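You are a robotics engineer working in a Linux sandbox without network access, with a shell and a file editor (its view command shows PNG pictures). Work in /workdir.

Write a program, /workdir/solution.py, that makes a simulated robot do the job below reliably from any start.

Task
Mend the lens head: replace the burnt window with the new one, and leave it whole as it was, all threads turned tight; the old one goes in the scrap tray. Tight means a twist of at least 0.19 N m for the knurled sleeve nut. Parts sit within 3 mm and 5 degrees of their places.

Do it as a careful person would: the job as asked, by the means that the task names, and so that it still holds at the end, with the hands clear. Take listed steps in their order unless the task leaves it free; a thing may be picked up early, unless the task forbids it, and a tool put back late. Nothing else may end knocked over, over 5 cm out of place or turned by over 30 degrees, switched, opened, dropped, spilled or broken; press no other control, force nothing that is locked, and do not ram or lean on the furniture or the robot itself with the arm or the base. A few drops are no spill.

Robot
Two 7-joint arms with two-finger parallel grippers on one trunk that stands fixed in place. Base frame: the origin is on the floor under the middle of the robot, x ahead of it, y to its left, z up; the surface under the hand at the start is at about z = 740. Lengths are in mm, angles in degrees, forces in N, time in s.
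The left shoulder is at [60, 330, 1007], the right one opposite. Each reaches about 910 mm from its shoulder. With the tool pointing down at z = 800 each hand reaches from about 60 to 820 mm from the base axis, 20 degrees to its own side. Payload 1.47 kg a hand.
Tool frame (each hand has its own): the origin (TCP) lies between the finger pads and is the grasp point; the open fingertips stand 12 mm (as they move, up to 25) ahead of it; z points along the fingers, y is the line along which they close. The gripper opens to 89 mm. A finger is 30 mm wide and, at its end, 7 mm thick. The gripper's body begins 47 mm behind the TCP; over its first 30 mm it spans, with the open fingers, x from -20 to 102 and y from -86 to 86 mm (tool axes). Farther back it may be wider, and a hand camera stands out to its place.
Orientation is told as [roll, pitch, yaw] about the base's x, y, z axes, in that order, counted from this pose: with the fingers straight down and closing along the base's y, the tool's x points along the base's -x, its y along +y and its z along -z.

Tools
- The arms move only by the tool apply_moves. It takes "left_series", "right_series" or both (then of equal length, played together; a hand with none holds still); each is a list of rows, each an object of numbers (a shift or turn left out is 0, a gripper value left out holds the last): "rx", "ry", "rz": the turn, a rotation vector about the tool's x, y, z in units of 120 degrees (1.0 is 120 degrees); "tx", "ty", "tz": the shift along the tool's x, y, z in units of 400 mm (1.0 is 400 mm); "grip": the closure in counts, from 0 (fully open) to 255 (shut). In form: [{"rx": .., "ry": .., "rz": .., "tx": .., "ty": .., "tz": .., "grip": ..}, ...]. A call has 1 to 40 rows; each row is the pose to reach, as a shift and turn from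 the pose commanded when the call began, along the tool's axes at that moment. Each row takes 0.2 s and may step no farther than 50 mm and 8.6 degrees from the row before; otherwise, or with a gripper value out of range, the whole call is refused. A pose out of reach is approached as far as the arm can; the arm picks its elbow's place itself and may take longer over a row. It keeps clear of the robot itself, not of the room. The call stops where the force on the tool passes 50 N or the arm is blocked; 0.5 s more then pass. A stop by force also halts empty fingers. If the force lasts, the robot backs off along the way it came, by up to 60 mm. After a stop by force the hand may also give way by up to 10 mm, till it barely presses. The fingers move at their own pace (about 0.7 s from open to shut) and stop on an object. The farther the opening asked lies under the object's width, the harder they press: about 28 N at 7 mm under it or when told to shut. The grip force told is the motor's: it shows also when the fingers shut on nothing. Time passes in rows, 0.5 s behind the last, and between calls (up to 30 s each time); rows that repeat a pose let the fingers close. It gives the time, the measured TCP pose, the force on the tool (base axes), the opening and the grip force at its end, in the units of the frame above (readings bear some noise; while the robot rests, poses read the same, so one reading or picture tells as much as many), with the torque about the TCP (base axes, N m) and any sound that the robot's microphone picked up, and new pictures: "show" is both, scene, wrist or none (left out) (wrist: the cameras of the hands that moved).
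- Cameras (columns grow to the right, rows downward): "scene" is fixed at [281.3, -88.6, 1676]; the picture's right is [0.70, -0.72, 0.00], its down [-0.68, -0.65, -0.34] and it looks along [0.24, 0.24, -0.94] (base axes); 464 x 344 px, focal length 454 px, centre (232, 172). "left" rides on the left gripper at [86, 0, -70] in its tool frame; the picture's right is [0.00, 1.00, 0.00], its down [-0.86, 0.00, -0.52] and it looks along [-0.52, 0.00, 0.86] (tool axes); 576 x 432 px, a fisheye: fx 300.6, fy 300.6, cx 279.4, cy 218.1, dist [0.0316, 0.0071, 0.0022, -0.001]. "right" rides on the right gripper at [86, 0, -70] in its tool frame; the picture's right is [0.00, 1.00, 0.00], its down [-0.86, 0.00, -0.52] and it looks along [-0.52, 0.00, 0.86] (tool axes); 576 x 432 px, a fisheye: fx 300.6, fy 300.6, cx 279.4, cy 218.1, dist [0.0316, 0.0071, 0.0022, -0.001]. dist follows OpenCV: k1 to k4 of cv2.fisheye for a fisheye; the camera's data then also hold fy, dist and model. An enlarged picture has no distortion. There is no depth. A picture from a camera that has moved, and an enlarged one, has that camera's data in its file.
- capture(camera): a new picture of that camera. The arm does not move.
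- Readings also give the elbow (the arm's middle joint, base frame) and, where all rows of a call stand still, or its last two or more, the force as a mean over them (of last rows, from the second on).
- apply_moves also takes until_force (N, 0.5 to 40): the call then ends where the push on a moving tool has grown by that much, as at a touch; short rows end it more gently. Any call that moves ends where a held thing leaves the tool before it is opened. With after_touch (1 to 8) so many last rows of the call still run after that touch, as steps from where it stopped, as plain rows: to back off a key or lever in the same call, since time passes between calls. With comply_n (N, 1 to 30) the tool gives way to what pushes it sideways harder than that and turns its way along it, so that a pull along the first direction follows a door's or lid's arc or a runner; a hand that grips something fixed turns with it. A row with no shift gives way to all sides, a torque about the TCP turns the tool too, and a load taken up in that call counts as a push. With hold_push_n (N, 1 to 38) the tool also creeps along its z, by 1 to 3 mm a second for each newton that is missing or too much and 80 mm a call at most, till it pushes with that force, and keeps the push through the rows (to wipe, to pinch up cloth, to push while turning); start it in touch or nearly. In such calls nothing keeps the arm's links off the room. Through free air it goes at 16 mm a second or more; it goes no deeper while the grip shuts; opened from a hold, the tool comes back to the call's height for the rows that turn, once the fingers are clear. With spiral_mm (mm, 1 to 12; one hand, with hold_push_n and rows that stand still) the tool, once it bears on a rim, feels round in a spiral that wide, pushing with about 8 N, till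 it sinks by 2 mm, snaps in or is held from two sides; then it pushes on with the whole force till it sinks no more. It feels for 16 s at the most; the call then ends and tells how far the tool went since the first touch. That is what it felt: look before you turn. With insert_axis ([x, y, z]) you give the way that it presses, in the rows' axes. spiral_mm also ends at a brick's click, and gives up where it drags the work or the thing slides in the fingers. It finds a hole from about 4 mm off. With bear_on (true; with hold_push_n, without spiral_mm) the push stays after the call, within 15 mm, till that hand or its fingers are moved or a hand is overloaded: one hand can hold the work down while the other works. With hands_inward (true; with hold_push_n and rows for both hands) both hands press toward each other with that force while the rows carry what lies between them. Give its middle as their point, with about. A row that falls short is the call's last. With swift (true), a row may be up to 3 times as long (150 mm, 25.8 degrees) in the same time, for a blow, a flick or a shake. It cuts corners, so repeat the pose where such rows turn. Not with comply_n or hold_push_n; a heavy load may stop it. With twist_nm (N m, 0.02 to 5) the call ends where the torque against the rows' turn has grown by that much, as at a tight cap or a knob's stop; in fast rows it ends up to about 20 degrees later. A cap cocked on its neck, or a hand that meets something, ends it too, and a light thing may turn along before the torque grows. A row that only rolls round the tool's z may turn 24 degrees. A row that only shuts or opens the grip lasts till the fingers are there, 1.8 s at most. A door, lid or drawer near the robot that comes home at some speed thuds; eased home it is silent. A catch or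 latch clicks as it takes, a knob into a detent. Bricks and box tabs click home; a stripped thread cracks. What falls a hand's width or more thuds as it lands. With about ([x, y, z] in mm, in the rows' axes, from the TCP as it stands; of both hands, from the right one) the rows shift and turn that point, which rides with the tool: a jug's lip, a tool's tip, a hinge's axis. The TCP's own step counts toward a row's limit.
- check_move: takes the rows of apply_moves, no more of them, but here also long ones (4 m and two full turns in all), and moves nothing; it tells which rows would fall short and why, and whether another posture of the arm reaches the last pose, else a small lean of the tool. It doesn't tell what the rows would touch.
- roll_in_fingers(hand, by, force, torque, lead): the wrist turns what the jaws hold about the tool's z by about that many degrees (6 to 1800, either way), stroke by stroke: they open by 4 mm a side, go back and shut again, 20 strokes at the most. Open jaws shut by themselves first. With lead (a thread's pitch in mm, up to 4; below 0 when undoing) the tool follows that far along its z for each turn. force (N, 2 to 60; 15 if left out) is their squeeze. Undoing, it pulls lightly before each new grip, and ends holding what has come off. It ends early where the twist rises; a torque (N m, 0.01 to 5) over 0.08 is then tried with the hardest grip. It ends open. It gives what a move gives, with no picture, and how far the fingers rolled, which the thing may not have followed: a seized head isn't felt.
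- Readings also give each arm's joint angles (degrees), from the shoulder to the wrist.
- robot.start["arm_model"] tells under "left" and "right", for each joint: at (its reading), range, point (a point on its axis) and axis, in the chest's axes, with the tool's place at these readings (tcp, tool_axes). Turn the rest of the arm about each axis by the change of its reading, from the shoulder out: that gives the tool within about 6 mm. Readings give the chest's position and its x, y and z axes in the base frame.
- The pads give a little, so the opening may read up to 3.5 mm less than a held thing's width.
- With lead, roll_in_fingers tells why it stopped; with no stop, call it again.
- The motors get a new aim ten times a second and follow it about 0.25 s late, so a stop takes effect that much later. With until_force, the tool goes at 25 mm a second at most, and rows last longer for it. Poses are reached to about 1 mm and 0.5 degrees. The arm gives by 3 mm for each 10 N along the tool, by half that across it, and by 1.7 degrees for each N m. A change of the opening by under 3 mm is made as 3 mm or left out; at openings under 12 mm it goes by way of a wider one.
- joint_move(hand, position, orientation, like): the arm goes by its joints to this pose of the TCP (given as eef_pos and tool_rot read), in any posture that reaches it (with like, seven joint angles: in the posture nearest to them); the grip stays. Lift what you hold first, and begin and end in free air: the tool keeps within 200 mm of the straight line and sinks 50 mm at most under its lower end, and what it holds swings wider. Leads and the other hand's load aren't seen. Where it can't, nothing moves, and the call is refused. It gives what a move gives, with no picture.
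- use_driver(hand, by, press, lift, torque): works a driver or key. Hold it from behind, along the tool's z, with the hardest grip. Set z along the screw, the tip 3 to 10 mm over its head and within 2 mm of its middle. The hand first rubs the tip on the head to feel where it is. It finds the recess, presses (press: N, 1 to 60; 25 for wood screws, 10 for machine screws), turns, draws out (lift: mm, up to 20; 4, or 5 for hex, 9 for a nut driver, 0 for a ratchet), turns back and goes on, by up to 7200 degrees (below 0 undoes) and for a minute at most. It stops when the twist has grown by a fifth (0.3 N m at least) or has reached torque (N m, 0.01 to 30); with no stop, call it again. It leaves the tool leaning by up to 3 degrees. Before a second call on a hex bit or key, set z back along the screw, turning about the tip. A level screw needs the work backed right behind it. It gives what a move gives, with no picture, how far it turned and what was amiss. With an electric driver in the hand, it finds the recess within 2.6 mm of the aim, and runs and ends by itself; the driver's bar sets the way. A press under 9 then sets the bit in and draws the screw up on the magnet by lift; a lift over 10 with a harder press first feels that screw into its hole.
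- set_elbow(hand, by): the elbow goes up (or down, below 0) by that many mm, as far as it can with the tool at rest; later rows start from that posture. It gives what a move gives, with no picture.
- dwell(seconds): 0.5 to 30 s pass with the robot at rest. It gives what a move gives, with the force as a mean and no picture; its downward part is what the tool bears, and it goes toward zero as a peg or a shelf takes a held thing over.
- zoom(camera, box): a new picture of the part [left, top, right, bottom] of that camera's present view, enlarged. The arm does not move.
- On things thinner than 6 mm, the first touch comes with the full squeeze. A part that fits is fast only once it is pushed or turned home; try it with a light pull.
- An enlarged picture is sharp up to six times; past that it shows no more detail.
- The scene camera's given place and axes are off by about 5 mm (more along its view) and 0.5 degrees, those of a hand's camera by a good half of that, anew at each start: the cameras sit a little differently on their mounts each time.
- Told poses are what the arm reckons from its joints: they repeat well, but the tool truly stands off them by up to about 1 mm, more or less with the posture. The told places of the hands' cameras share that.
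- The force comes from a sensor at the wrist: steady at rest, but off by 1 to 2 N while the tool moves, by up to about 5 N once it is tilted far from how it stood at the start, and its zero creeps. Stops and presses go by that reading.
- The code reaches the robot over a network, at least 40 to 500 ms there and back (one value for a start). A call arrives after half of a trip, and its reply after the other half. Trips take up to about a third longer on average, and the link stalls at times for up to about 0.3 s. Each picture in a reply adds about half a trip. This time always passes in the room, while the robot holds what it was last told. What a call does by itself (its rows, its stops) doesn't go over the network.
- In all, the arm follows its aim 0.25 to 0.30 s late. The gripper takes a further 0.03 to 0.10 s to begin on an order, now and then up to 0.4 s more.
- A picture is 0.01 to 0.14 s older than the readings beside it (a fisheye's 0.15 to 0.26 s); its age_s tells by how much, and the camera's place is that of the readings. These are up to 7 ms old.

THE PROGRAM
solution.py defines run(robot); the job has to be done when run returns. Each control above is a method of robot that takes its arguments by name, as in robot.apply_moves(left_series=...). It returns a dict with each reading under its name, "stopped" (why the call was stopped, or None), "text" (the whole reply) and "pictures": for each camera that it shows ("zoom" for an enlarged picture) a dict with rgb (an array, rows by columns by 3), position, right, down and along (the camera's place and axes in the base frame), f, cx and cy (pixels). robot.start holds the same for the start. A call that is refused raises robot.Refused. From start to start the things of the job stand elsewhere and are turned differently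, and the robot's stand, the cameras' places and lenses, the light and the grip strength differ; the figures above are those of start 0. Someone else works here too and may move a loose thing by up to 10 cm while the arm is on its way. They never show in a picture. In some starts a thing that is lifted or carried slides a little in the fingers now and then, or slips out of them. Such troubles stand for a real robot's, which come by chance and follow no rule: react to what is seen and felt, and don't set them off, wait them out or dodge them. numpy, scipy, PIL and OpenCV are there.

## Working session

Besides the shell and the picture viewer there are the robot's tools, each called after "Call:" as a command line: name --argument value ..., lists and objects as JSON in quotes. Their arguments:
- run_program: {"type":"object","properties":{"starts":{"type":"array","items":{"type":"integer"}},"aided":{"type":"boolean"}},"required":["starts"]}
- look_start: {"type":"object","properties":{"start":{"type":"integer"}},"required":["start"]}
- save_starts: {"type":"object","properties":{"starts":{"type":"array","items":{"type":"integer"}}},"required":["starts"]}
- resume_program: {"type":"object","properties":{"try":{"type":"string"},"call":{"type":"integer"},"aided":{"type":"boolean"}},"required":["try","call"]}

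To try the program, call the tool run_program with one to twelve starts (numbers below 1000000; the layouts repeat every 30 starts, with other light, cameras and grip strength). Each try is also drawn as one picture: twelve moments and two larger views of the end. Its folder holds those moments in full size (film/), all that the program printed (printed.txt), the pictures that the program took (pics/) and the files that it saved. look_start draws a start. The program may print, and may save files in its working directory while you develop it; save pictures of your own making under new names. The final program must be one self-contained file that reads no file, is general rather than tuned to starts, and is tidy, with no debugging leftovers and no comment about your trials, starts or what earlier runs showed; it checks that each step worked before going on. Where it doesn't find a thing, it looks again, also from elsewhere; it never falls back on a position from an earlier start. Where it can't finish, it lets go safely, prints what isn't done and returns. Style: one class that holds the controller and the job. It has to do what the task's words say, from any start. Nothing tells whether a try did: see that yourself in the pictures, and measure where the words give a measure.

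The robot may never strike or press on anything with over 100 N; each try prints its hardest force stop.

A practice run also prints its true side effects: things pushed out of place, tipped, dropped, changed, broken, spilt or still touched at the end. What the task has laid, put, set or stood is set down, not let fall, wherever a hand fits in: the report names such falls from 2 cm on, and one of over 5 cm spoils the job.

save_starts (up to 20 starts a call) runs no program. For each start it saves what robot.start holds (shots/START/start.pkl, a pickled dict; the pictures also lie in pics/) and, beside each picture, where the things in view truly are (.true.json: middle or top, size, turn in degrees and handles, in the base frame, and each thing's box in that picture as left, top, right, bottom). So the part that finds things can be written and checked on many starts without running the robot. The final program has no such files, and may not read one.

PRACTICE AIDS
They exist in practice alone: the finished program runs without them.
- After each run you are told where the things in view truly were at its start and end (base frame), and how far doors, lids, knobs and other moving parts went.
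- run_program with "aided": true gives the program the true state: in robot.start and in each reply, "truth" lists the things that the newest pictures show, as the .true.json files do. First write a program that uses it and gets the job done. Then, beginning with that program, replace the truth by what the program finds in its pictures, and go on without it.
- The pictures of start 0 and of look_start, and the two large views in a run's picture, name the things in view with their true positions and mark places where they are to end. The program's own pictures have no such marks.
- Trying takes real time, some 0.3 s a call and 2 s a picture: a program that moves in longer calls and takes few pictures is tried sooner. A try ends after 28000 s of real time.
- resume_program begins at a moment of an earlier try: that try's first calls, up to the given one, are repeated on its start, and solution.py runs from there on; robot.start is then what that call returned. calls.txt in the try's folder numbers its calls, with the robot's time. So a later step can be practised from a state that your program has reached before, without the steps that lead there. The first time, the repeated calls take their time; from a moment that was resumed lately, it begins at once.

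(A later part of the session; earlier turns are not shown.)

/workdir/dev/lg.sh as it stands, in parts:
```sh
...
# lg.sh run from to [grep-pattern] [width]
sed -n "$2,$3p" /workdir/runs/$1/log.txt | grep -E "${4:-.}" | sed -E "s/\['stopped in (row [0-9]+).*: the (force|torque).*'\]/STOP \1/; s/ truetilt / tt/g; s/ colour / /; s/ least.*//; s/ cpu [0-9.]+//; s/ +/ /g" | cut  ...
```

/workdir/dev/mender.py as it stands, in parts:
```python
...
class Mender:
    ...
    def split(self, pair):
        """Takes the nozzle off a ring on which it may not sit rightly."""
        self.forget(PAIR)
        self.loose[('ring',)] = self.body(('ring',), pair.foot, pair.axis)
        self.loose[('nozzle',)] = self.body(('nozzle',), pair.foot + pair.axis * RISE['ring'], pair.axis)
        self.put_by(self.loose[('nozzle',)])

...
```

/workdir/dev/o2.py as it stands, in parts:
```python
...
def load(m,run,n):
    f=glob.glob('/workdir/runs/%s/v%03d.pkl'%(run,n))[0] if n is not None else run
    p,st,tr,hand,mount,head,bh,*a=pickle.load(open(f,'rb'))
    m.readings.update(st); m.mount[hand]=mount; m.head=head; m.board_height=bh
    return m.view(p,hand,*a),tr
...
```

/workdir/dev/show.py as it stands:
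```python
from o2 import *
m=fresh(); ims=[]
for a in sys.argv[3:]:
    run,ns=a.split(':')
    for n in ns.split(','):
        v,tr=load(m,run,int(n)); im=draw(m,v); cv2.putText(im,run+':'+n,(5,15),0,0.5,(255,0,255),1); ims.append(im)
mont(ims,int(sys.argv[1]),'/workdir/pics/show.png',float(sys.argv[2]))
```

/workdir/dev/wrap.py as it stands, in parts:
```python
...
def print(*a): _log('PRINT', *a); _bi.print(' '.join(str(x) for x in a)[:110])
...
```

Call:
save_starts --starts '[210,211,212,213,214,215,216,217,218,219,220,221,222,223,224,225,226,227,228,229]'

```text
shots/210: start.pkl, pics/000_scene.true.json, pics/000_right.true.json, pics/000_left.true.json
shots/211: start.pkl, pics/000_scene.true.json, pics/000_right.true.json, pics/000_left.true.json
shots/212: start.pkl, pics/000_scene.true.json, pics/000_right.true.json, pics/000_left.true.json
shots/213: start.pkl, pics/000_scene.true.json, pics/000_right.true.json, pics/000_left.true.json
shots/214: start.pkl, pics/000_scene.true.json, pics/000_right.true.json, pics/000_left.true.json
shots/215: start.pkl, pics/000_scene.true.json, pics/000_right.true.json, pics/000_left.true.json
shots/216: start.pkl, pics/000_scene.true.json, pics/000_right.true.json, pics/000_left.true.json
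shots/217: start.pkl, pics/000_scene.true.json, pics/000_right.true.json, pics/000_left.true.json
shots/218: start.pkl, pics/000_scene.true.json, pics/000_right.true.json, pics/000_left.true.json
shots/219: start.pkl, pics/000_scene.true.json, pics/000_right.true.json, pics/000_left.true.json
shots/220: start.pkl, pics/000_scene.true.json, pics/000_right.true.json, pics/000_left.true.json
shots/221: start.pkl, pics/000_scene.true.json, pics/000_right.true.json, pics/000_left.true.json
shots/222: start.pkl, pics/000_scene.true.json, pics/000_right.true.json, pics/000_left.true.json
shots/223: start.pkl, pics/000_scene.true.json, pics/000_right.true.json, pics/000_left.true.json
shots/224: start.pkl, pics/000_scene.true.json, pics/000_right.true.json, pics/000_left.true.json
shots/225: start.pkl, pics/000_scene.true.json, pics/000_right.true.json, pics/000_left.true.json
shots/226: start.pkl, pics/000_scene.true.json, pics/000_right.true.json, pics/000_left.true.json
shots/227: start.pkl, pics/000_scene.true.json, pics/000_right.true.json, pics/000_left.true.json
shots/228: start.pkl, pics/000_scene.true.json, pics/000_right.true.json, pics/000_left.true.json
shots/229: start.pkl, pics/000_scene.true.json, pics/000_right.true.json, pics/000_left.true.json
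```

Call:
save_starts --starts '[240,241,242,243,244,245,246,247,248,249,250,251,252,253,254,255,256,257,258,259]'

```text
shots/240: start.pkl, pics/000_scene.true.json, pics/000_right.true.json, pics/000_left.true.json
shots/241: start.pkl, pics/000_scene.true.json, pics/000_right.true.json, pics/000_left.true.json
shots/242: start.pkl, pics/000_scene.true.json, pics/000_right.true.json, pics/000_left.true.json
shots/243: start.pkl, pics/000_scene.true.json, pics/000_right.true.json, pics/000_left.true.json
shots/244: start.pkl, pics/000_scene.true.json, pics/000_right.true.json, pics/000_left.true.json
shots/245: start.pkl, pics/000_scene.true.json, pics/000_right.true.json, pics/000_left.true.json
shots/246: start.pkl, pics/000_scene.true.json, pics/000_right.true.json, pics/000_left.true.json
shots/247: start.pkl, pics/000_scene.true.json, pics/000_right.true.json, pics/000_left.true.json
shots/248: start.pkl, pics/000_scene.true.json, pics/000_right.true.json, pics/000_left.true.json
shots/249: start.pkl, pics/000_scene.true.json, pics/000_right.true.json, pics/000_left.true.json
shots/250: start.pkl, pics/000_scene.true.json, pics/000_right.true.json, pics/000_left.true.json
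shots/251: start.pkl, pics/000_scene.true.json, pics/000_right.true.json, pics/000_left.true.json
shots/252: start.pkl, pics/000_scene.true.json, pics/000_right.true.json, pics/000_left.true.json
shots/253: start.pkl, pics/000_scene.true.json, pics/000_right.true.json, pics/000_left.true.json
shots/254: start.pkl, pics/000_scene.true.json, pics/000_right.true.json, pics/000_left.true.json
shots/255: start.pkl, pics/000_scene.true.json, pics/000_right.true.json, pics/000_left.true.json
shots/256: start.pkl, pics/000_scene.true.json, pics/000_right.true.json, pics/000_left.true.json
shots/257: start.pkl, pics/000_scene.true.json, pics/000_right.true.json, pics/000_left.true.json
shots/258: start.pkl, pics/000_scene.true.json, pics/000_right.true.json, pics/000_left.true.json
shots/259: start.pkl, pics/000_scene.true.json, pics/000_right.true.json, pics/000_left.true.json
```

Call:
save_starts --starts '[270,271,272,273,274,275,276,277,278,279,280,281,282,283,284,285,286,287,288,289]'

```text
shots/270: start.pkl, pics/000_scene.true.json, pics/000_right.true.json, pics/000_left.true.json
shots/271: start.pkl, pics/000_scene.true.json, pics/000_right.true.json, pics/000_left.true.json
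shots/272: start.pkl, pics/000_scene.true.json, pics/000_right.true.json, pics/000_left.true.json
shots/273: start.pkl, pics/000_scene.true.json, pics/000_right.true.json, pics/000_left.true.json
shots/274: start.pkl, pics/000_scene.true.json, pics/000_right.true.json, pics/000_left.true.json
shots/275: start.pkl, pics/000_scene.true.json, pics/000_right.true.json, pics/000_left.true.json
shots/276: start.pkl, pics/000_scene.true.json, pics/000_right.true.json, pics/000_left.true.json
shots/277: start.pkl, pics/000_scene.true.json, pics/000_right.true.json, pics/000_left.true.json
shots/278: start.pkl, pics/000_scene.true.json, pics/000_right.true.json, pics/000_left.true.json
shots/279: start.pkl, pics/000_scene.true.json, pics/000_right.true.json, pics/000_left.true.json
shots/280: start.pkl, pics/000_scene.true.json, pics/000_right.true.json, pics/000_left.true.json
shots/281: start.pkl, pics/000_scene.true.json, pics/000_right.true.json, pics/000_left.true.json
shots/282: start.pkl, pics/000_scene.true.json, pics/000_right.true.json, pics/000_left.true.json
shots/283: start.pkl, pics/000_scene.true.json, pics/000_right.true.json, pics/000_left.true.json
shots/284: start.pkl, pics/000_scene.true.json, pics/000_right.true.json, pics/000_left.true.json
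shots/285: start.pkl, pics/000_scene.true.json, pics/000_right.true.json, pics/000_left.true.json
shots/286: start.pkl, pics/000_scene.true.json, pics/000_right.true.json, pics/000_left.true.json
shots/287: start.pkl, pics/000_scene.true.json, pics/000_right.true.json, pics/000_left.true.json
shots/288: start.pkl, pics/000_scene.true.json, pics/000_right.true.json, pics/000_left.true.json
shots/289: start.pkl, pics/000_scene.true.json, pics/000_right.true.json, pics/000_left.true.json
```

Call:
save_starts --starts '[300,301,302,303,304,305,306,307,308,309,310,311,312,313,314,315,316,317,318,319]'

```text
shots/300: start.pkl, pics/000_scene.true.json, pics/000_right.true.json, pics/000_left.true.json
shots/301: start.pkl, pics/000_scene.true.json, pics/000_right.true.json, pics/000_left.true.json
shots/302: start.pkl, pics/000_scene.true.json, pics/000_right.true.json, pics/000_left.true.json
shots/303: start.pkl, pics/000_scene.true.json, pics/000_right.true.json, pics/000_left.true.json
shots/304: start.pkl, pics/000_scene.true.json, pics/000_right.true.json, pics/000_left.true.json
shots/305: start.pkl, pics/000_scene.true.json, pics/000_right.true.json, pics/000_left.true.json
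shots/306: start.pkl, pics/000_scene.true.json, pics/000_right.true.json, pics/000_left.true.json
shots/307: start.pkl, pics/000_scene.true.json, pics/000_right.true.json, pics/000_left.true.json
shots/308: start.pkl, pics/000_scene.true.json, pics/000_right.true.json, pics/000_left.true.json
shots/309: start.pkl, pics/000_scene.true.json, pics/000_right.true.json, pics/000_left.true.json
shots/310: start.pkl, pics/000_scene.true.json, pics/000_right.true.json, pics/000_left.true.json
shots/311: start.pkl, pics/000_scene.true.json, pics/000_right.true.json, pics/000_left.true.json
shots/312: start.pkl, pics/000_scene.true.json, pics/000_right.true.json, pics/000_left.true.json
shots/313: start.pkl, pics/000_scene.true.json, pics/000_right.true.json, pics/000_left.true.json
shots/314: start.pkl, pics/000_scene.true.json, pics/000_right.true.json, pics/000_left.true.json
shots/315: start.pkl, pics/000_scene.true.json, pics/000_right.true.json, pics/000_left.true.json
shots/316: start.pkl, pics/000_scene.true.json, pics/000_right.true.json, pics/000_left.true.json
shots/317: start.pkl, pics/000_scene.true.json, pics/000_right.true.json, pics/000_left.true.json
shots/318: start.pkl, pics/000_scene.true.json, pics/000_right.true.json, pics/000_left.true.json
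shots/319: start.pkl, pics/000_scene.true.json, pics/000_right.true.json, pics/000_left.true.json
```

Call:
save_starts --starts '[330,331,332,333,334,335,336,337,338,339,340,341,342,343,344,345,346,347,348,349]'

```text
shots/330: start.pkl, pics/000_scene.true.json, pics/000_right.true.json, pics/000_left.true.json
shots/331: start.pkl, pics/000_scene.true.json, pics/000_right.true.json, pics/000_left.true.json
shots/332: start.pkl, pics/000_scene.true.json, pics/000_right.true.json, pics/000_left.true.json
shots/333: start.pkl, pics/000_scene.true.json, pics/000_right.true.json, pics/000_left.true.json
shots/334: start.pkl, pics/000_scene.true.json, pics/000_right.true.json, pics/000_left.true.json
shots/335: start.pkl, pics/000_scene.true.json, pics/000_right.true.json, pics/000_left.true.json
shots/336: start.pkl, pics/000_scene.true.json, pics/000_right.true.json, pics/000_left.true.json
shots/337: start.pkl, pics/000_scene.true.json, pics/000_right.true.json, pics/000_left.true.json
shots/338: start.pkl, pics/000_scene.true.json, pics/000_right.true.json, pics/000_left.true.json
shots/339: start.pkl, pics/000_scene.true.json, pics/000_right.true.json, pics/000_left.true.json
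shots/340: start.pkl, pics/000_scene.true.json, pics/000_right.true.json, pics/000_left.true.json
shots/341: start.pkl, pics/000_scene.true.json, pics/000_right.true.json, pics/000_left.true.json
shots/342: start.pkl, pics/000_scene.true.json, pics/000_right.true.json, pics/000_left.true.json
shots/343: start.pkl, pics/000_scene.true.json, pics/000_right.true.json, pics/000_left.true.json
shots/344: start.pkl, pics/000_scene.true.json, pics/000_right.true.json, pics/000_left.true.json
shots/345: start.pkl, pics/000_scene.true.json, pics/000_right.true.json, pics/000_left.true.json
shots/346: start.pkl, pics/000_scene.true.json, pics/000_right.true.json, pics/000_left.true.json
shots/347: start.pkl, pics/000_scene.true.json, pics/000_right.true.json, pics/000_left.true.json
shots/348: start.pkl, pics/000_scene.true.json, pics/000_right.true.json, pics/000_left.true.json
shots/349: start.pkl, pics/000_scene.true.json, pics/000_right.true.json, pics/000_left.true.json
```

Call:
save_starts --starts '[360,361,362,363,364,365,366,367,368,369,370,371,372,373,374,375,376,377,378,379]'

```text
shots/360: start.pkl, pics/000_scene.true.json, pics/000_right.true.json, pics/000_left.true.json
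shots/361: start.pkl, pics/000_scene.true.json, pics/000_right.true.json, pics/000_left.true.json
shots/362: start.pkl, pics/000_scene.true.json, pics/000_right.true.json, pics/000_left.true.json
shots/363: start.pkl, pics/000_scene.true.json, pics/000_right.true.json, pics/000_left.true.json
shots/364: start.pkl, pics/000_scene.true.json, pics/000_right.true.json, pics/000_left.true.json
shots/365: start.pkl, pics/000_scene.true.json, pics/000_right.true.json, pics/000_left.true.json
shots/366: start.pkl, pics/000_scene.true.json, pics/000_right.true.json, pics/000_left.true.json
shots/367: start.pkl, pics/000_scene.true.json, pics/000_right.true.json, pics/000_left.true.json
shots/368: start.pkl, pics/000_scene.true.json, pics/000_right.true.json, pics/000_left.true.json
shots/369: start.pkl, pics/000_scene.true.json, pics/000_right.true.json, pics/000_left.true.json
shots/370: start.pkl, pics/000_scene.true.json, pics/000_right.true.json, pics/000_left.true.json
shots/371: start.pkl, pics/000_scene.true.json, pics/000_right.true.json, pics/000_left.true.json
shots/372: start.pkl, pics/000_scene.true.json, pics/000_right.true.json, pics/000_left.true.json
shots/373: start.pkl, pics/000_scene.true.json, pics/000_right.true.json, pics/000_left.true.json
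shots/374: start.pkl, pics/000_scene.true.json, pics/000_right.true.json, pics/000_left.true.json
shots/375: start.pkl, pics/000_scene.true.json, pics/000_right.true.json, pics/000_left.true.json
shots/376: start.pkl, pics/000_scene.true.json, pics/000_right.true.json, pics/000_left.true.json
shots/377: start.pkl, pics/000_scene.true.json, pics/000_right.true.json, pics/000_left.true.json
shots/378: start.pkl, pics/000_scene.true.json, pics/000_right.true.json, pics/000_left.true.json
shots/379: start.pkl, pics/000_scene.true.json, pics/000_right.true.json, pics/000_left.true.json
```

Call:
save_starts --starts '[390,391,392,393,394,395,396,397,398,399,400,401,402,403,404,405,406,407,408,409]'

```text
shots/390: start.pkl, pics/000_scene.true.json, pics/000_right.true.json, pics/000_left.true.json
shots/391: start.pkl, pics/000_scene.true.json, pics/000_right.true.json, pics/000_left.true.json
shots/392: start.pkl, pics/000_scene.true.json, pics/000_right.true.json, pics/000_left.true.json
shots/393: start.pkl, pics/000_scene.true.json, pics/000_right.true.json, pics/000_left.true.json
shots/394: start.pkl, pics/000_scene.true.json, pics/000_right.true.json, pics/000_left.true.json
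shots/395: start.pkl, pics/000_scene.true.json, pics/000_right.true.json, pics/000_left.true.json
shots/396: start.pkl, pics/000_scene.true.json, pics/000_right.true.json, pics/000_left.true.json
shots/397: start.pkl, pics/000_scene.true.json, pics/000_right.true.json, pics/000_left.true.json
shots/398: start.pkl, pics/000_scene.true.json, pics/000_right.true.json, pics/000_left.true.json
shots/399: start.pkl, pics/000_scene.true.json, pics/000_right.true.json, pics/000_left.true.json
shots/400: start.pkl, pics/000_scene.true.json, pics/000_right.true.json, pics/000_left.true.json
shots/401: start.pkl, pics/000_scene.true.json, pics/000_right.true.json, pics/000_left.true.json
shots/402: start.pkl, pics/000_scene.true.json, pics/000_right.true.json, pics/000_left.true.json
shots/403: start.pkl, pics/000_scene.true.json, pics/000_right.true.json, pics/000_left.true.json
shots/404: start.pkl, pics/000_scene.true.json, pics/000_right.true.json, pics/000_left.true.json
shots/405: start.pkl, pics/000_scene.true.json, pics/000_right.true.json, pics/000_left.true.json
shots/406: start.pkl, pics/000_scene.true.json, pics/000_right.true.json, pics/000_left.true.json
shots/407: start.pkl, pics/000_scene.true.json, pics/000_right.true.json, pics/000_left.true.json
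shots/408: start.pkl, pics/000_scene.true.json, pics/000_right.true.json, pics/000_left.true.json
shots/409: start.pkl, pics/000_scene.true.json, pics/000_right.true.json, pics/000_left.true.json
```

Call:
save_starts --starts '[420,421,422,423,424,425,426,427,428,429,430,431,432,433,434,435,436,437,438,439]'

```text
shots/420: start.pkl, pics/000_scene.true.json, pics/000_right.true.json, pics/000_left.true.json
shots/421: start.pkl, pics/000_scene.true.json, pics/000_right.true.json, pics/000_left.true.json
shots/422: start.pkl, pics/000_scene.true.json, pics/000_right.true.json, pics/000_left.true.json
shots/423: start.pkl, pics/000_scene.true.json, pics/000_right.true.json, pics/000_left.true.json
shots/424: start.pkl, pics/000_scene.true.json, pics/000_right.true.json, pics/000_left.true.json
shots/425: start.pkl, pics/000_scene.true.json, pics/000_right.true.json, pics/000_left.true.json
shots/426: start.pkl, pics/000_scene.true.json, pics/000_right.true.json, pics/000_left.true.json
shots/427: start.pkl, pics/000_scene.true.json, pics/000_right.true.json, pics/000_left.true.json
shots/428: start.pkl, pics/000_scene.true.json, pics/000_right.true.json, pics/000_left.true.json
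shots/429: start.pkl, pics/000_scene.true.json, pics/000_right.true.json, pics/000_left.true.json
shots/430: start.pkl, pics/000_scene.true.json, pics/000_right.true.json, pics/000_left.true.json
shots/431: start.pkl, pics/000_scene.true.json, pics/000_right.true.json, pics/000_left.true.json
shots/432: start.pkl, pics/000_scene.true.json, pics/000_right.true.json, pics/000_left.true.json
shots/433: start.pkl, pics/000_scene.true.json, pics/000_right.true.json, pics/000_left.true.json
shots/434: start.pkl, pics/000_scene.true.json, pics/000_right.true.json, pics/000_left.true.json
shots/435: start.pkl, pics/000_scene.true.json, pics/000_right.true.json, pics/000_left.true.json
shots/436: start.pkl, pics/000_scene.true.json, pics/000_right.true.json, pics/000_left.true.json
shots/437: start.pkl, pics/000_scene.true.json, pics/000_right.true.json, pics/000_left.true.json
shots/438: start.pkl, pics/000_scene.true.json, pics/000_right.true.json, pics/000_left.true.json
shots/439: start.pkl, pics/000_scene.true.json, pics/000_right.true.json, pics/000_left.true.json
```

```bash
cd /workdir; python - <<'EOF'
import pickle,glob,numpy as np
np.set_printoptions(precision=0,suppress=True,linewidth=220)
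A={'left':[],'right':[]}; P={'left':[],'right':[]}
for f in sorted(glob.glob('shots/*/start.pkl'),key=lambda f:int(f.split('/')[1])):
    s=pickle.load(open(f,'rb')); n=f.split('/')[1]
    for h in A:
        j=np.array(s[h+'_joint angles']); P[h].append([*s[h+'_eef_pos'],*s[h+'_tool_rot'],s[h+'_finger_gap']])
        if abs(j-[60,-28,-23,118,-10,88,-139]).max()>45: print(n,h,np.array(s[h+'_eef_pos']),j,np.array(s[h+'_elbow']),'other',np.array(s[('left' if h=='right' else 'right')+'_eef_pos']))
        else: A[h].append(j)
for h in A: print(h,len(A[h]),np.min(A[h],0),np.median(A[h],0),np.max(A[h],0),np.min(P[h],0),np.max(P[h],0))
EOF
```

```text
157 right [ 427. -321. 1069.] [-64. -37.  47. 120.  26.  88. 156.] [  29. -179. 1261.] other [ 382.   87. 1076.]
190 left [ 496.  387. 1038.] [  66.   66. -118.  108.   57.  106.  127.] [ 205.  114. 1151.] other [ 380.  -95. 1116.]
217 right [ 471. -365. 1056.] [-61. -20.  47. 115.  15.  79. 162.] [  60. -251. 1294.] other [ 384.   79. 1115.]
218 left [ 495.   97. 1045.] [  14.    3.   14.  101.   -1.   76. -151.] [ 120.  301. 1297.] other [ 432. -248. 1069.]
227 right [ 506.  -68. 1119.] [   8.   10.   26.   81.   -4.   90. -147.] [ 153. -294. 1287.] other [ 410.  216. 1076.]
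229 right [ 427. -319. 1048.] [-64. -38.  49. 124.  28.  85. 155.] [  29. -173. 1258.] other [ 452.  102. 1037.]
377 left [ 460.  334. 1033.] [-57. -24.  47. 121.  18.  76. 164.] [  45.  237. 1289.] other [ 450. -111. 1040.]
404 right [ 413. -339. 1083.] [-65. -39.  44. 120.  26.  90. 152.] [  27. -174. 1258.] other [ 382.   87. 1080.]
439 right [ 420. -330. 1066.] [-64. -39.  46. 122.  27.  88. 153.] [  27. -173. 1258.] other [ 441.  141. 1054.]
left 187 [  24.  -52.  -52.   91.  -33.   69. -158.] [  55.  -21.  -21.  118.   -8.   83. -142.] [  86.    6.   14.  128.    1.  100. -134.] [ 325.   20. 1003.   -0.   -0.   -0.   89.] [ 496.  387. 1134.    0.    0.    0.   89.]
right 184 [  27.  -53.  -57.  100.  -37.   72. -162.] [  69.  -27.  -38.  117.  -16.   85. -139.] [  96.   -2.    4.  128.    0.  103. -134.] [ 320. -365. 1024.   -0.   -0.   -0.   89.] [ 506.  -65. 1134.    0.    0.    0.   89.]
```

```bash
cd /workdir; cat > solution.py <<'EOF'
import numpy as np
def run(robot):
    like = [60, -28, -23, 118, -10, 88, -139]
    s = robot.start
    for hand, side in ('left', 1), ('right', -1):
        print(hand, 'start', s[hand + '_eef_pos'], s[hand + '_joint angles'], s['time_s'])
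        try:
            s = robot.joint_move(hand=hand, position=[330, 380 * side, 1062], orientation=[0, 0, 50 * side], like=like)
            print(' ->', s[hand + '_eef_pos'], s[hand + '_tool_rot'], s[hand + '_joint angles'], s[hand + '_elbow'], s['time_s'], s['stopped'])
            print('  ', [l for l in s['text'].split('\n') if not l.startswith(('time_s', 'left_', 'right_', 'chest'))])
        except robot.Refused as e:
            print('refused', e)
EOF
```

```text
(no output)
```

Call:
run_program --starts '[157,190,377,217,227]' --aided true

```text
start 157: the program ran to its end; ended at 9 s after 2 calls; force stops 0; side effects: none; picture: runs/035_start157/film.png
truly, at the start (base frame, mm): new window middle [530.0, -222.0, 761.0], turned -99.0 degrees; copper nozzle middle [517.0, -120.0, 868.0], turned -90.0 degrees; knurled sleeve nut middle [517.0, -120.0, 840.0], turned -90.0 degrees; scrap tray top [527.0, 125.0, 756.0], turned -90.0 degrees; scrap tray middle [527.0, 125.0, 766.0], turned -90.0 degrees; lens head middle [517.0, -120.0, 791.0], turned -90.0 degrees; teal kit board middle [482.0, -120.0, 746.0], turned -90.0 degrees
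truly, at the end (base frame, mm): new window middle [530.0, -222.0, 761.0], turned -99.0 degrees; copper nozzle middle [517.0, -120.0, 868.0], turned -90.0 degrees; knurled sleeve nut middle [517.0, -120.0, 840.0], turned -90.0 degrees; scrap tray top [527.0, 125.0, 756.0], turned -90.0 degrees; lens head middle [517.0, -120.0, 791.0], turned -90.0 degrees; teal kit board middle [482.0, -120.0, 746.0], turned -90.0 degrees; scrap tray middle [527.0, 125.0, 766.0], turned -90.0 degrees
left start [381.6, 87.3, 1076.2] [49.4, -15.0, -10.7, 114.3, -2.8, 80.5, -140.4] 0.0
 -> [330.5, 379.6, 1062.1] [-0.1, 0.1, 49.9] [35.9, -49.0, -29.5, 134.5, -21.6, 90.5, -114.8] [-80.1, 462.8, 1234.3] 2.5 None
   []
right start [426.9, -320.9, 1069.2] [-63.9, -37.4, 47.3, 120.1, 26.5, 87.5, 155.6] 2.5
 -> [329.8, -379.8, 1062.0] [0.1, 0.0, -50.2] [35.3, -49.1, -29.1, 134.7, -21.5, 90.4, -114.7] [-80.9, -462.1, 1234.0] 8.9 None
   []

start 190: the program ran to its end; ended at 8 s after 2 calls; force stops 0; side effects: none; picture: runs/035_start190/film.png
truly, at the start (base frame, mm): new window middle [493.0, -86.0, 761.0], turned 121.0 degrees; copper nozzle middle [517.0, 80.0, 868.0], turned -90.0 degrees; knurled sleeve nut middle [517.0, 80.0, 840.0], turned -90.0 degrees; scrap tray top [527.0, 325.0, 756.0], turned -90.0 degrees; scrap tray middle [527.0, 325.0, 766.0], turned -90.0 degrees; lens head middle [517.0, 80.0, 791.0], turned -90.0 degrees; teal kit board middle [482.0, 80.0, 746.0], turned -90.0 degrees
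truly, at the end (base frame, mm): new window middle [493.0, -86.0, 761.0], turned 121.0 degrees; copper nozzle middle [517.0, 80.0, 868.0], turned -90.0 degrees; knurled sleeve nut middle [517.0, 80.0, 840.0], turned -90.0 degrees; scrap tray top [527.0, 325.0, 756.0], turned -90.0 degrees; scrap tray middle [527.0, 325.0, 766.0], turned -90.0 degrees
left start [496.4, 387.4, 1038.1] [66.4, 65.5, -117.7, 108.1, 56.8, 105.8, 127.4] 0.0
 -> [330.3, 380.2, 1062.2] [0.0, 0.1, 50.1] [36.5, -49.2, -29.8, 134.4, -22.0, 90.9, -114.2] [-78.8, 464.9, 1232.9] 5.6 None
   []
right start [379.9, -94.5, 1116.1] [47.1, -15.2, -9.0, 108.0, -2.3, 87.0, -141.4] 5.6
 -> [329.8, -379.8, 1062.1] [0.2, 0.0, -50.1] [35.7, -49.3, -29.3, 134.7, -21.7, 90.5, -114.6] [-81.1, -463.0, 1232.9] 8.1 None
   []

start 377: the program ran to its end; ended at 8 s after 2 calls; force stops 0; side effects: none; picture: runs/035_start377/film.png
truly, at the start (base frame, mm): new window middle [449.0, -155.0, 761.0], turned 99.0 degrees; copper nozzle middle [467.0, 80.0, 868.0], turned -90.0 degrees; knurled sleeve nut middle [467.0, 80.0, 840.0], turned -90.0 degrees; scrap tray top [477.0, 325.0, 756.0], turned -90.0 degrees; scrap tray middle [477.0, 325.0, 766.0], turned -90.0 degrees; lens head middle [467.0, 80.0, 791.0], turned -90.0 degrees; teal kit board middle [432.0, 80.0, 746.0], turned -90.0 degrees; lens head leaflet middle [709.0, 66.0, 873.0], turned -96.0 degrees
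truly, at the end (base frame, mm): new window middle [449.0, -155.0, 761.0], turned 99.0 degrees; copper nozzle middle [467.0, 80.0, 868.0], turned -90.0 degrees; knurled sleeve nut middle [467.0, 80.0, 840.0], turned -90.0 degrees; scrap tray top [477.0, 325.0, 756.0], turned -90.0 degrees; scrap tray middle [477.0, 325.0, 766.0], turned -90.0 degrees; blue t-shirt middle [643.0, -421.0, 786.0], its own corners (two of the hem, then the upper outer ends) [[686.0, -323.0, 742.0], [667.0, -355.0, 741.0], [603.0, -324.0, 771.0], [617.0, -325.0, 744.0]], the middle of its top edge [622.0, -480.0, 819.0], 12% lying open; lens head middle [467.0, 80.0, 791.0], turned -90.0 degrees; teal kit board middle [432.0, 80.0, 746.0], turned -90.0 degrees
left start [460.5, 334.2, 1033.2] [-56.6, -23.9, 47.2, 121.1, 17.8, 76.3, 163.6] 0.0
 -> [330.0, 380.1, 1061.6] [-0.1, -0.2, 50.0] [34.9, -49.0, -28.8, 134.9, -21.5, 90.2, -115.1] [-82.1, 459.9, 1234.1] 6.3 None
   []
right start [449.6, -111.0, 1040.5] [34.9, -6.3, -5.3, 111.8, -0.6, 74.5, -150.1] 6.3
 -> [329.8, -380.1, 1062.3] [0.0, 0.0, -50.1] [35.9, -49.2, -29.4, 134.6, -21.8, 90.7, -114.5] [-80.9, -464.2, 1233.1] 8.2 None
   []

start 217: the program ran to its end; ended at 9 s after 2 calls; force stops 0; side effects: none; picture: runs/035_start217/film.png
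truly, at the start (base frame, mm): new window middle [530.0, -222.0, 761.0], turned -99.0 degrees; copper nozzle middle [517.0, -120.0, 868.0], turned -90.0 degrees; knurled sleeve nut middle [517.0, -120.0, 840.0], turned -90.0 degrees; scrap tray top [527.0, 125.0, 756.0], turned -90.0 degrees; lens head middle [517.0, -120.0, 791.0], turned -90.0 degrees; scrap tray middle [527.0, 125.0, 766.0], turned -90.0 degrees; teal kit board middle [482.0, -120.0, 746.0], turned -90.0 degrees; blue t-shirt middle [693.0, -621.0, 786.0], its own corners (two of the hem, then the upper outer ends) [[736.0, -523.0, 742.0], [717.0, -555.0, 741.0], [653.0, -524.0, 771.0], [667.0, -525.0, 744.0]], the middle of its top edge [672.0, -680.0, 819.0], 12% lying open
truly, at the end (base frame, mm): new window middle [530.0, -222.0, 761.0], turned -99.0 degrees; copper nozzle middle [517.0, -120.0, 868.0], turned -90.0 degrees; knurled sleeve nut middle [517.0, -120.0, 840.0], turned -90.0 degrees; scrap tray top [527.0, 125.0, 756.0], turned -90.0 degrees; lens head middle [517.0, -120.0, 791.0], turned -90.0 degrees; teal kit board middle [482.0, -120.0, 746.0], turned -90.0 degrees; scrap tray middle [527.0, 125.0, 766.0], turned -90.0 degrees
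left start [383.8, 78.7, 1114.8] [35.8, -12.6, 1.7, 106.0, 0.4, 86.6, -142.5] 0.0
 -> [330.0, 379.7, 1061.9] [0.0, -0.2, 50.0] [36.0, -49.3, -29.3, 134.7, -22.0, 90.6, -114.4] [-80.1, 463.9, 1233.1] 2.3 None
   []
right start [471.3, -364.6, 1056.3] [-60.9, -20.5, 47.4, 115.4, 15.2, 79.2, 161.8] 2.3
 -> [330.2, -380.0, 1061.6] [0.0, -0.2, -50.1] [35.5, -49.1, -29.1, 134.8, -21.8, 90.4, -114.6] [-81.0, -462.0, 1233.0] 8.6 None
   []

start 227: the program ran to its end; ended at 5 s after 2 calls; force stops 0; side effects: none; picture: runs/035_start227/film.png
truly, at the start (base frame, mm): new window middle [449.0, -155.0, 761.0], turned 99.0 degrees; copper nozzle middle [467.0, 80.0, 868.0], turned -90.0 degrees; knurled sleeve nut middle [467.0, 80.0, 840.0], turned -90.0 degrees; scrap tray top [477.0, 325.0, 756.0], turned -90.0 degrees; lens head middle [467.0, 80.0, 791.0], turned -90.0 degrees; scrap tray middle [477.0, 325.0, 766.0], turned -90.0 degrees; teal kit board middle [432.0, 80.0, 746.0], turned -90.0 degrees; lens head leaflet middle [709.0, 66.0, 873.0], turned -96.0 degrees
truly, at the end (base frame, mm): new window middle [449.0, -155.0, 761.0], turned 99.0 degrees; copper nozzle middle [467.0, 80.0, 868.0], turned -90.0 degrees; knurled sleeve nut middle [467.0, 80.0, 840.0], turned -90.0 degrees; scrap tray top [477.0, 325.0, 756.0], turned -90.0 degrees; scrap tray middle [477.0, 325.0, 766.0], turned -90.0 degrees; blue t-shirt middle [643.0, -421.0, 786.0], its own corners (two of the hem, then the upper outer ends) [[686.0, -323.0, 742.0], [667.0, -355.0, 741.0], [603.0, -324.0, 771.0], [617.0, -325.0, 744.0]], the middle of its top edge [622.0, -480.0, 819.0], 12% lying open; lens head middle [467.0, 80.0, 791.0], turned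 -90.0 degrees; teal kit board middle [432.0, 80.0, 746.0], turned -90.0 degrees
left start [409.6, 215.6, 1076.3] [55.3, -25.5, -29.3, 120.0, -12.2, 82.7, -150.0] 0.0
 -> [331.1, 379.6, 1061.8] [0.3, 0.0, 50.1] [36.1, -48.7, -29.5, 134.3, -21.8, 90.7, -114.4] [-77.9, 462.9, 1235.1] 2.4 None
   []
right start [505.8, -67.8, 1118.6] [8.3, 10.0, 25.6, 80.8, -4.3, 90.1, -146.6] 2.4
 -> [329.9, -380.2, 1061.8] [0.1, 0.0, -50.2] [35.7, -49.2, -29.3, 134.7, -21.8, 90.5, -114.5] [-81.0, -463.0, 1233.0] 4.8 None
   []
```

```bash
cd /workdir/dev; python show.py 2 0.8 025_start160:90,92,93,94; ls ../runs/025_start160/film | head -20; grep -E "plan_grasp.*nozzle|STOP|stopped in" ../runs/025_start160/log.txt | tail -22 | sed -E "s/ err .*>\)/)/; s/\['stopped in (row [0-9]+).*/STOP \1/; s/ +/ /g" | cut -c1-200
```

```text
00_0s.png
01_21s.png
02_62s.png
03_84s.png
04_124s.png
05_162s.png
06_235s.png
07_296s.png
08_416s.png
09_512s.png
10_670s.png
11_706s.png
 #109 185.3 l 6 [516.0, 79.4, 949.8] [0.1, 0.0, 69.8] F [-0.3, -0.4, 0.3] Tz 0.0 gap 16.0 J7 -83.5 el 1285 ['heard: thud', 'stopped in row 6 (left hand): the held thing left the tool; the commanded po
PRINT Taking stock again: the left hand was stopped: stopped in row 6 (left hand): the held thing left the tool; the commanded pose is now the measured one
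 #146 259.5 l 8 [526.1, 324.1, 783.6] [-0.2, 0.2, 100.0] F [-0.3, -0.1, 0.9] Tz 0.01 gap 39.6 J7 -82.9 el 1272 STOP row 5
 #158 278.0 r 17 [491.7, -85.9, 796.2] [0.0, 0.1, -74.8] F [0.0, -0.4, 0.0] Tz -0.01 gap 10.4 J7 -62.4 el 1259 STOP row 14
 #191 338.3 r 7 [515.1, 80.9, 852.9] [-0.2, -0.4, -30.0] F [-0.1, -0.5, 0.0] Tz -0.01 gap 40.8 J7 -91.6 el 1203 STOP row 6
 #200 355.3 r 17 [535.6, 10.2, 813.1] [0.2, -0.1, 134.9] F [-0.1, -0.7, -0.4] Tz -0.01 gap 9.6 J7 83.0 el 1227 STOP row 15
 #240 442.6 r 8 [492.5, -52.0, 782.7] [-0.3, -0.1, 149.8] F [0.1, -0.8, -0.2] Tz -0.01 gap 40.8 J7 71.3 el 1251 STOP row 4
 #264 473.3 r 8 [407.4, -35.9, 779.1] [0.2, 65.0, -99.4] F [-0.3, -0.5, -0.4] Tz -0.06 gap 41.2 J7 -169.3 el 1255 STOP row 4
 #299 512.4 r 8 [408.8, -22.9, 779.4] [0.0, 0.2, 0.2] F [0.2, -0.7, 0.0] Tz -0.02 gap 40.8 J7 -110.0 el 1240 STOP row 5
 #322 537.3 r 7 [515.7, 82.5, 865.3] [0.0, -0.2, -59.8] F [0.1, -0.9, 0.0] Tz -0.02 gap 40.8 J7 -58.8 el 1196 STOP row 7
 < plan_grasp (right, <nozzle [ 674.4 -151.1 762. ] tilt 116.3 hd 98 m 0.73) = grasp(yaw -78 pitch -25->65 end False depth 12 open 57 cost 82) cpu 0.6
 < plan_grasp (right, <nozzle [ 674.4 -151.1 762. ] tilt 116.3 hd 98 m 0.73) = grasp(yaw -78 pitch -25->65 end False depth 12 open 57 cost 82) cpu 0.6
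 #344 571.0 r 12 [671.5, -133.3, 798.0] [-0.2, -25.0, -77.4] F [0.0, -1.2, -0.7] Tz -0.01 gap 57.2 J7 -54.6 el 1142 STOP row 7
 < plan_grasp (right, <nozzle [ 677.3 -151.6 758.2] tilt 115.4 hd 99 m 0.77) = grasp(yaw -77 pitch -25->65 end False depth 12 open 57 cost 83) cpu 0.6
 < plan_grasp (right, <nozzle [ 677.3 -151.6 758.2] tilt 115.4 hd 99 m 0.77) = grasp(yaw -77 pitch -25->65 end False depth 12 open 57 cost 83) cpu 0.6
 #368 615.7 r 12 [672.1, -133.5, 796.9] [0.5, -25.2, -77.3] F [-0.1, -0.5, -0.7] Tz -0.01 gap 57.2 J7 -53.4 el 1143 STOP row 8
 < plan_grasp (right, <nozzle [ 674.7 -151.2 761.3] tilt 116.2 hd 98 m 0.72) = grasp(yaw -78 pitch -25->65 end False depth 12 open 57 cost 84) cpu 0.6
 < plan_grasp (right, <nozzle [ 674.7 -151.2 761.3] tilt 116.2 hd 98 m 0.72) = grasp(yaw -78 pitch -25->65 end False depth 12 open 57 cost 84) cpu 0.5
 #388 649.5 r 12 [671.5, -133.5, 795.4] [0.1, -24.9, -77.7] F [-0.2, -0.9, -0.6] Tz -0.02 gap 56.8 J7 -53.9 el 1141 STOP row 8
 < plan_grasp (right, <nozzle [ 679. -152.2 756.3] tilt 115.1 hd 99 m 0.74) = grasp(yaw -77 pitch -25->65 end False depth 12 open 57 cost 83) cpu 0.6
 < plan_grasp (right, <nozzle [ 679. -152.2 756.3] tilt 115.1 hd 99 m 0.74) = grasp(yaw -77 pitch -25->65 end False depth 12 open 57 cost 83) cpu 0.6
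 #412 698.1 r 12 [670.9, -133.2, 793.3] [-0.1, -25.0, -76.3] F [-0.3, -1.3, -1.4] Tz 0.01 gap 57.2 J7 -53.9 el 1140 STOP row 9
```

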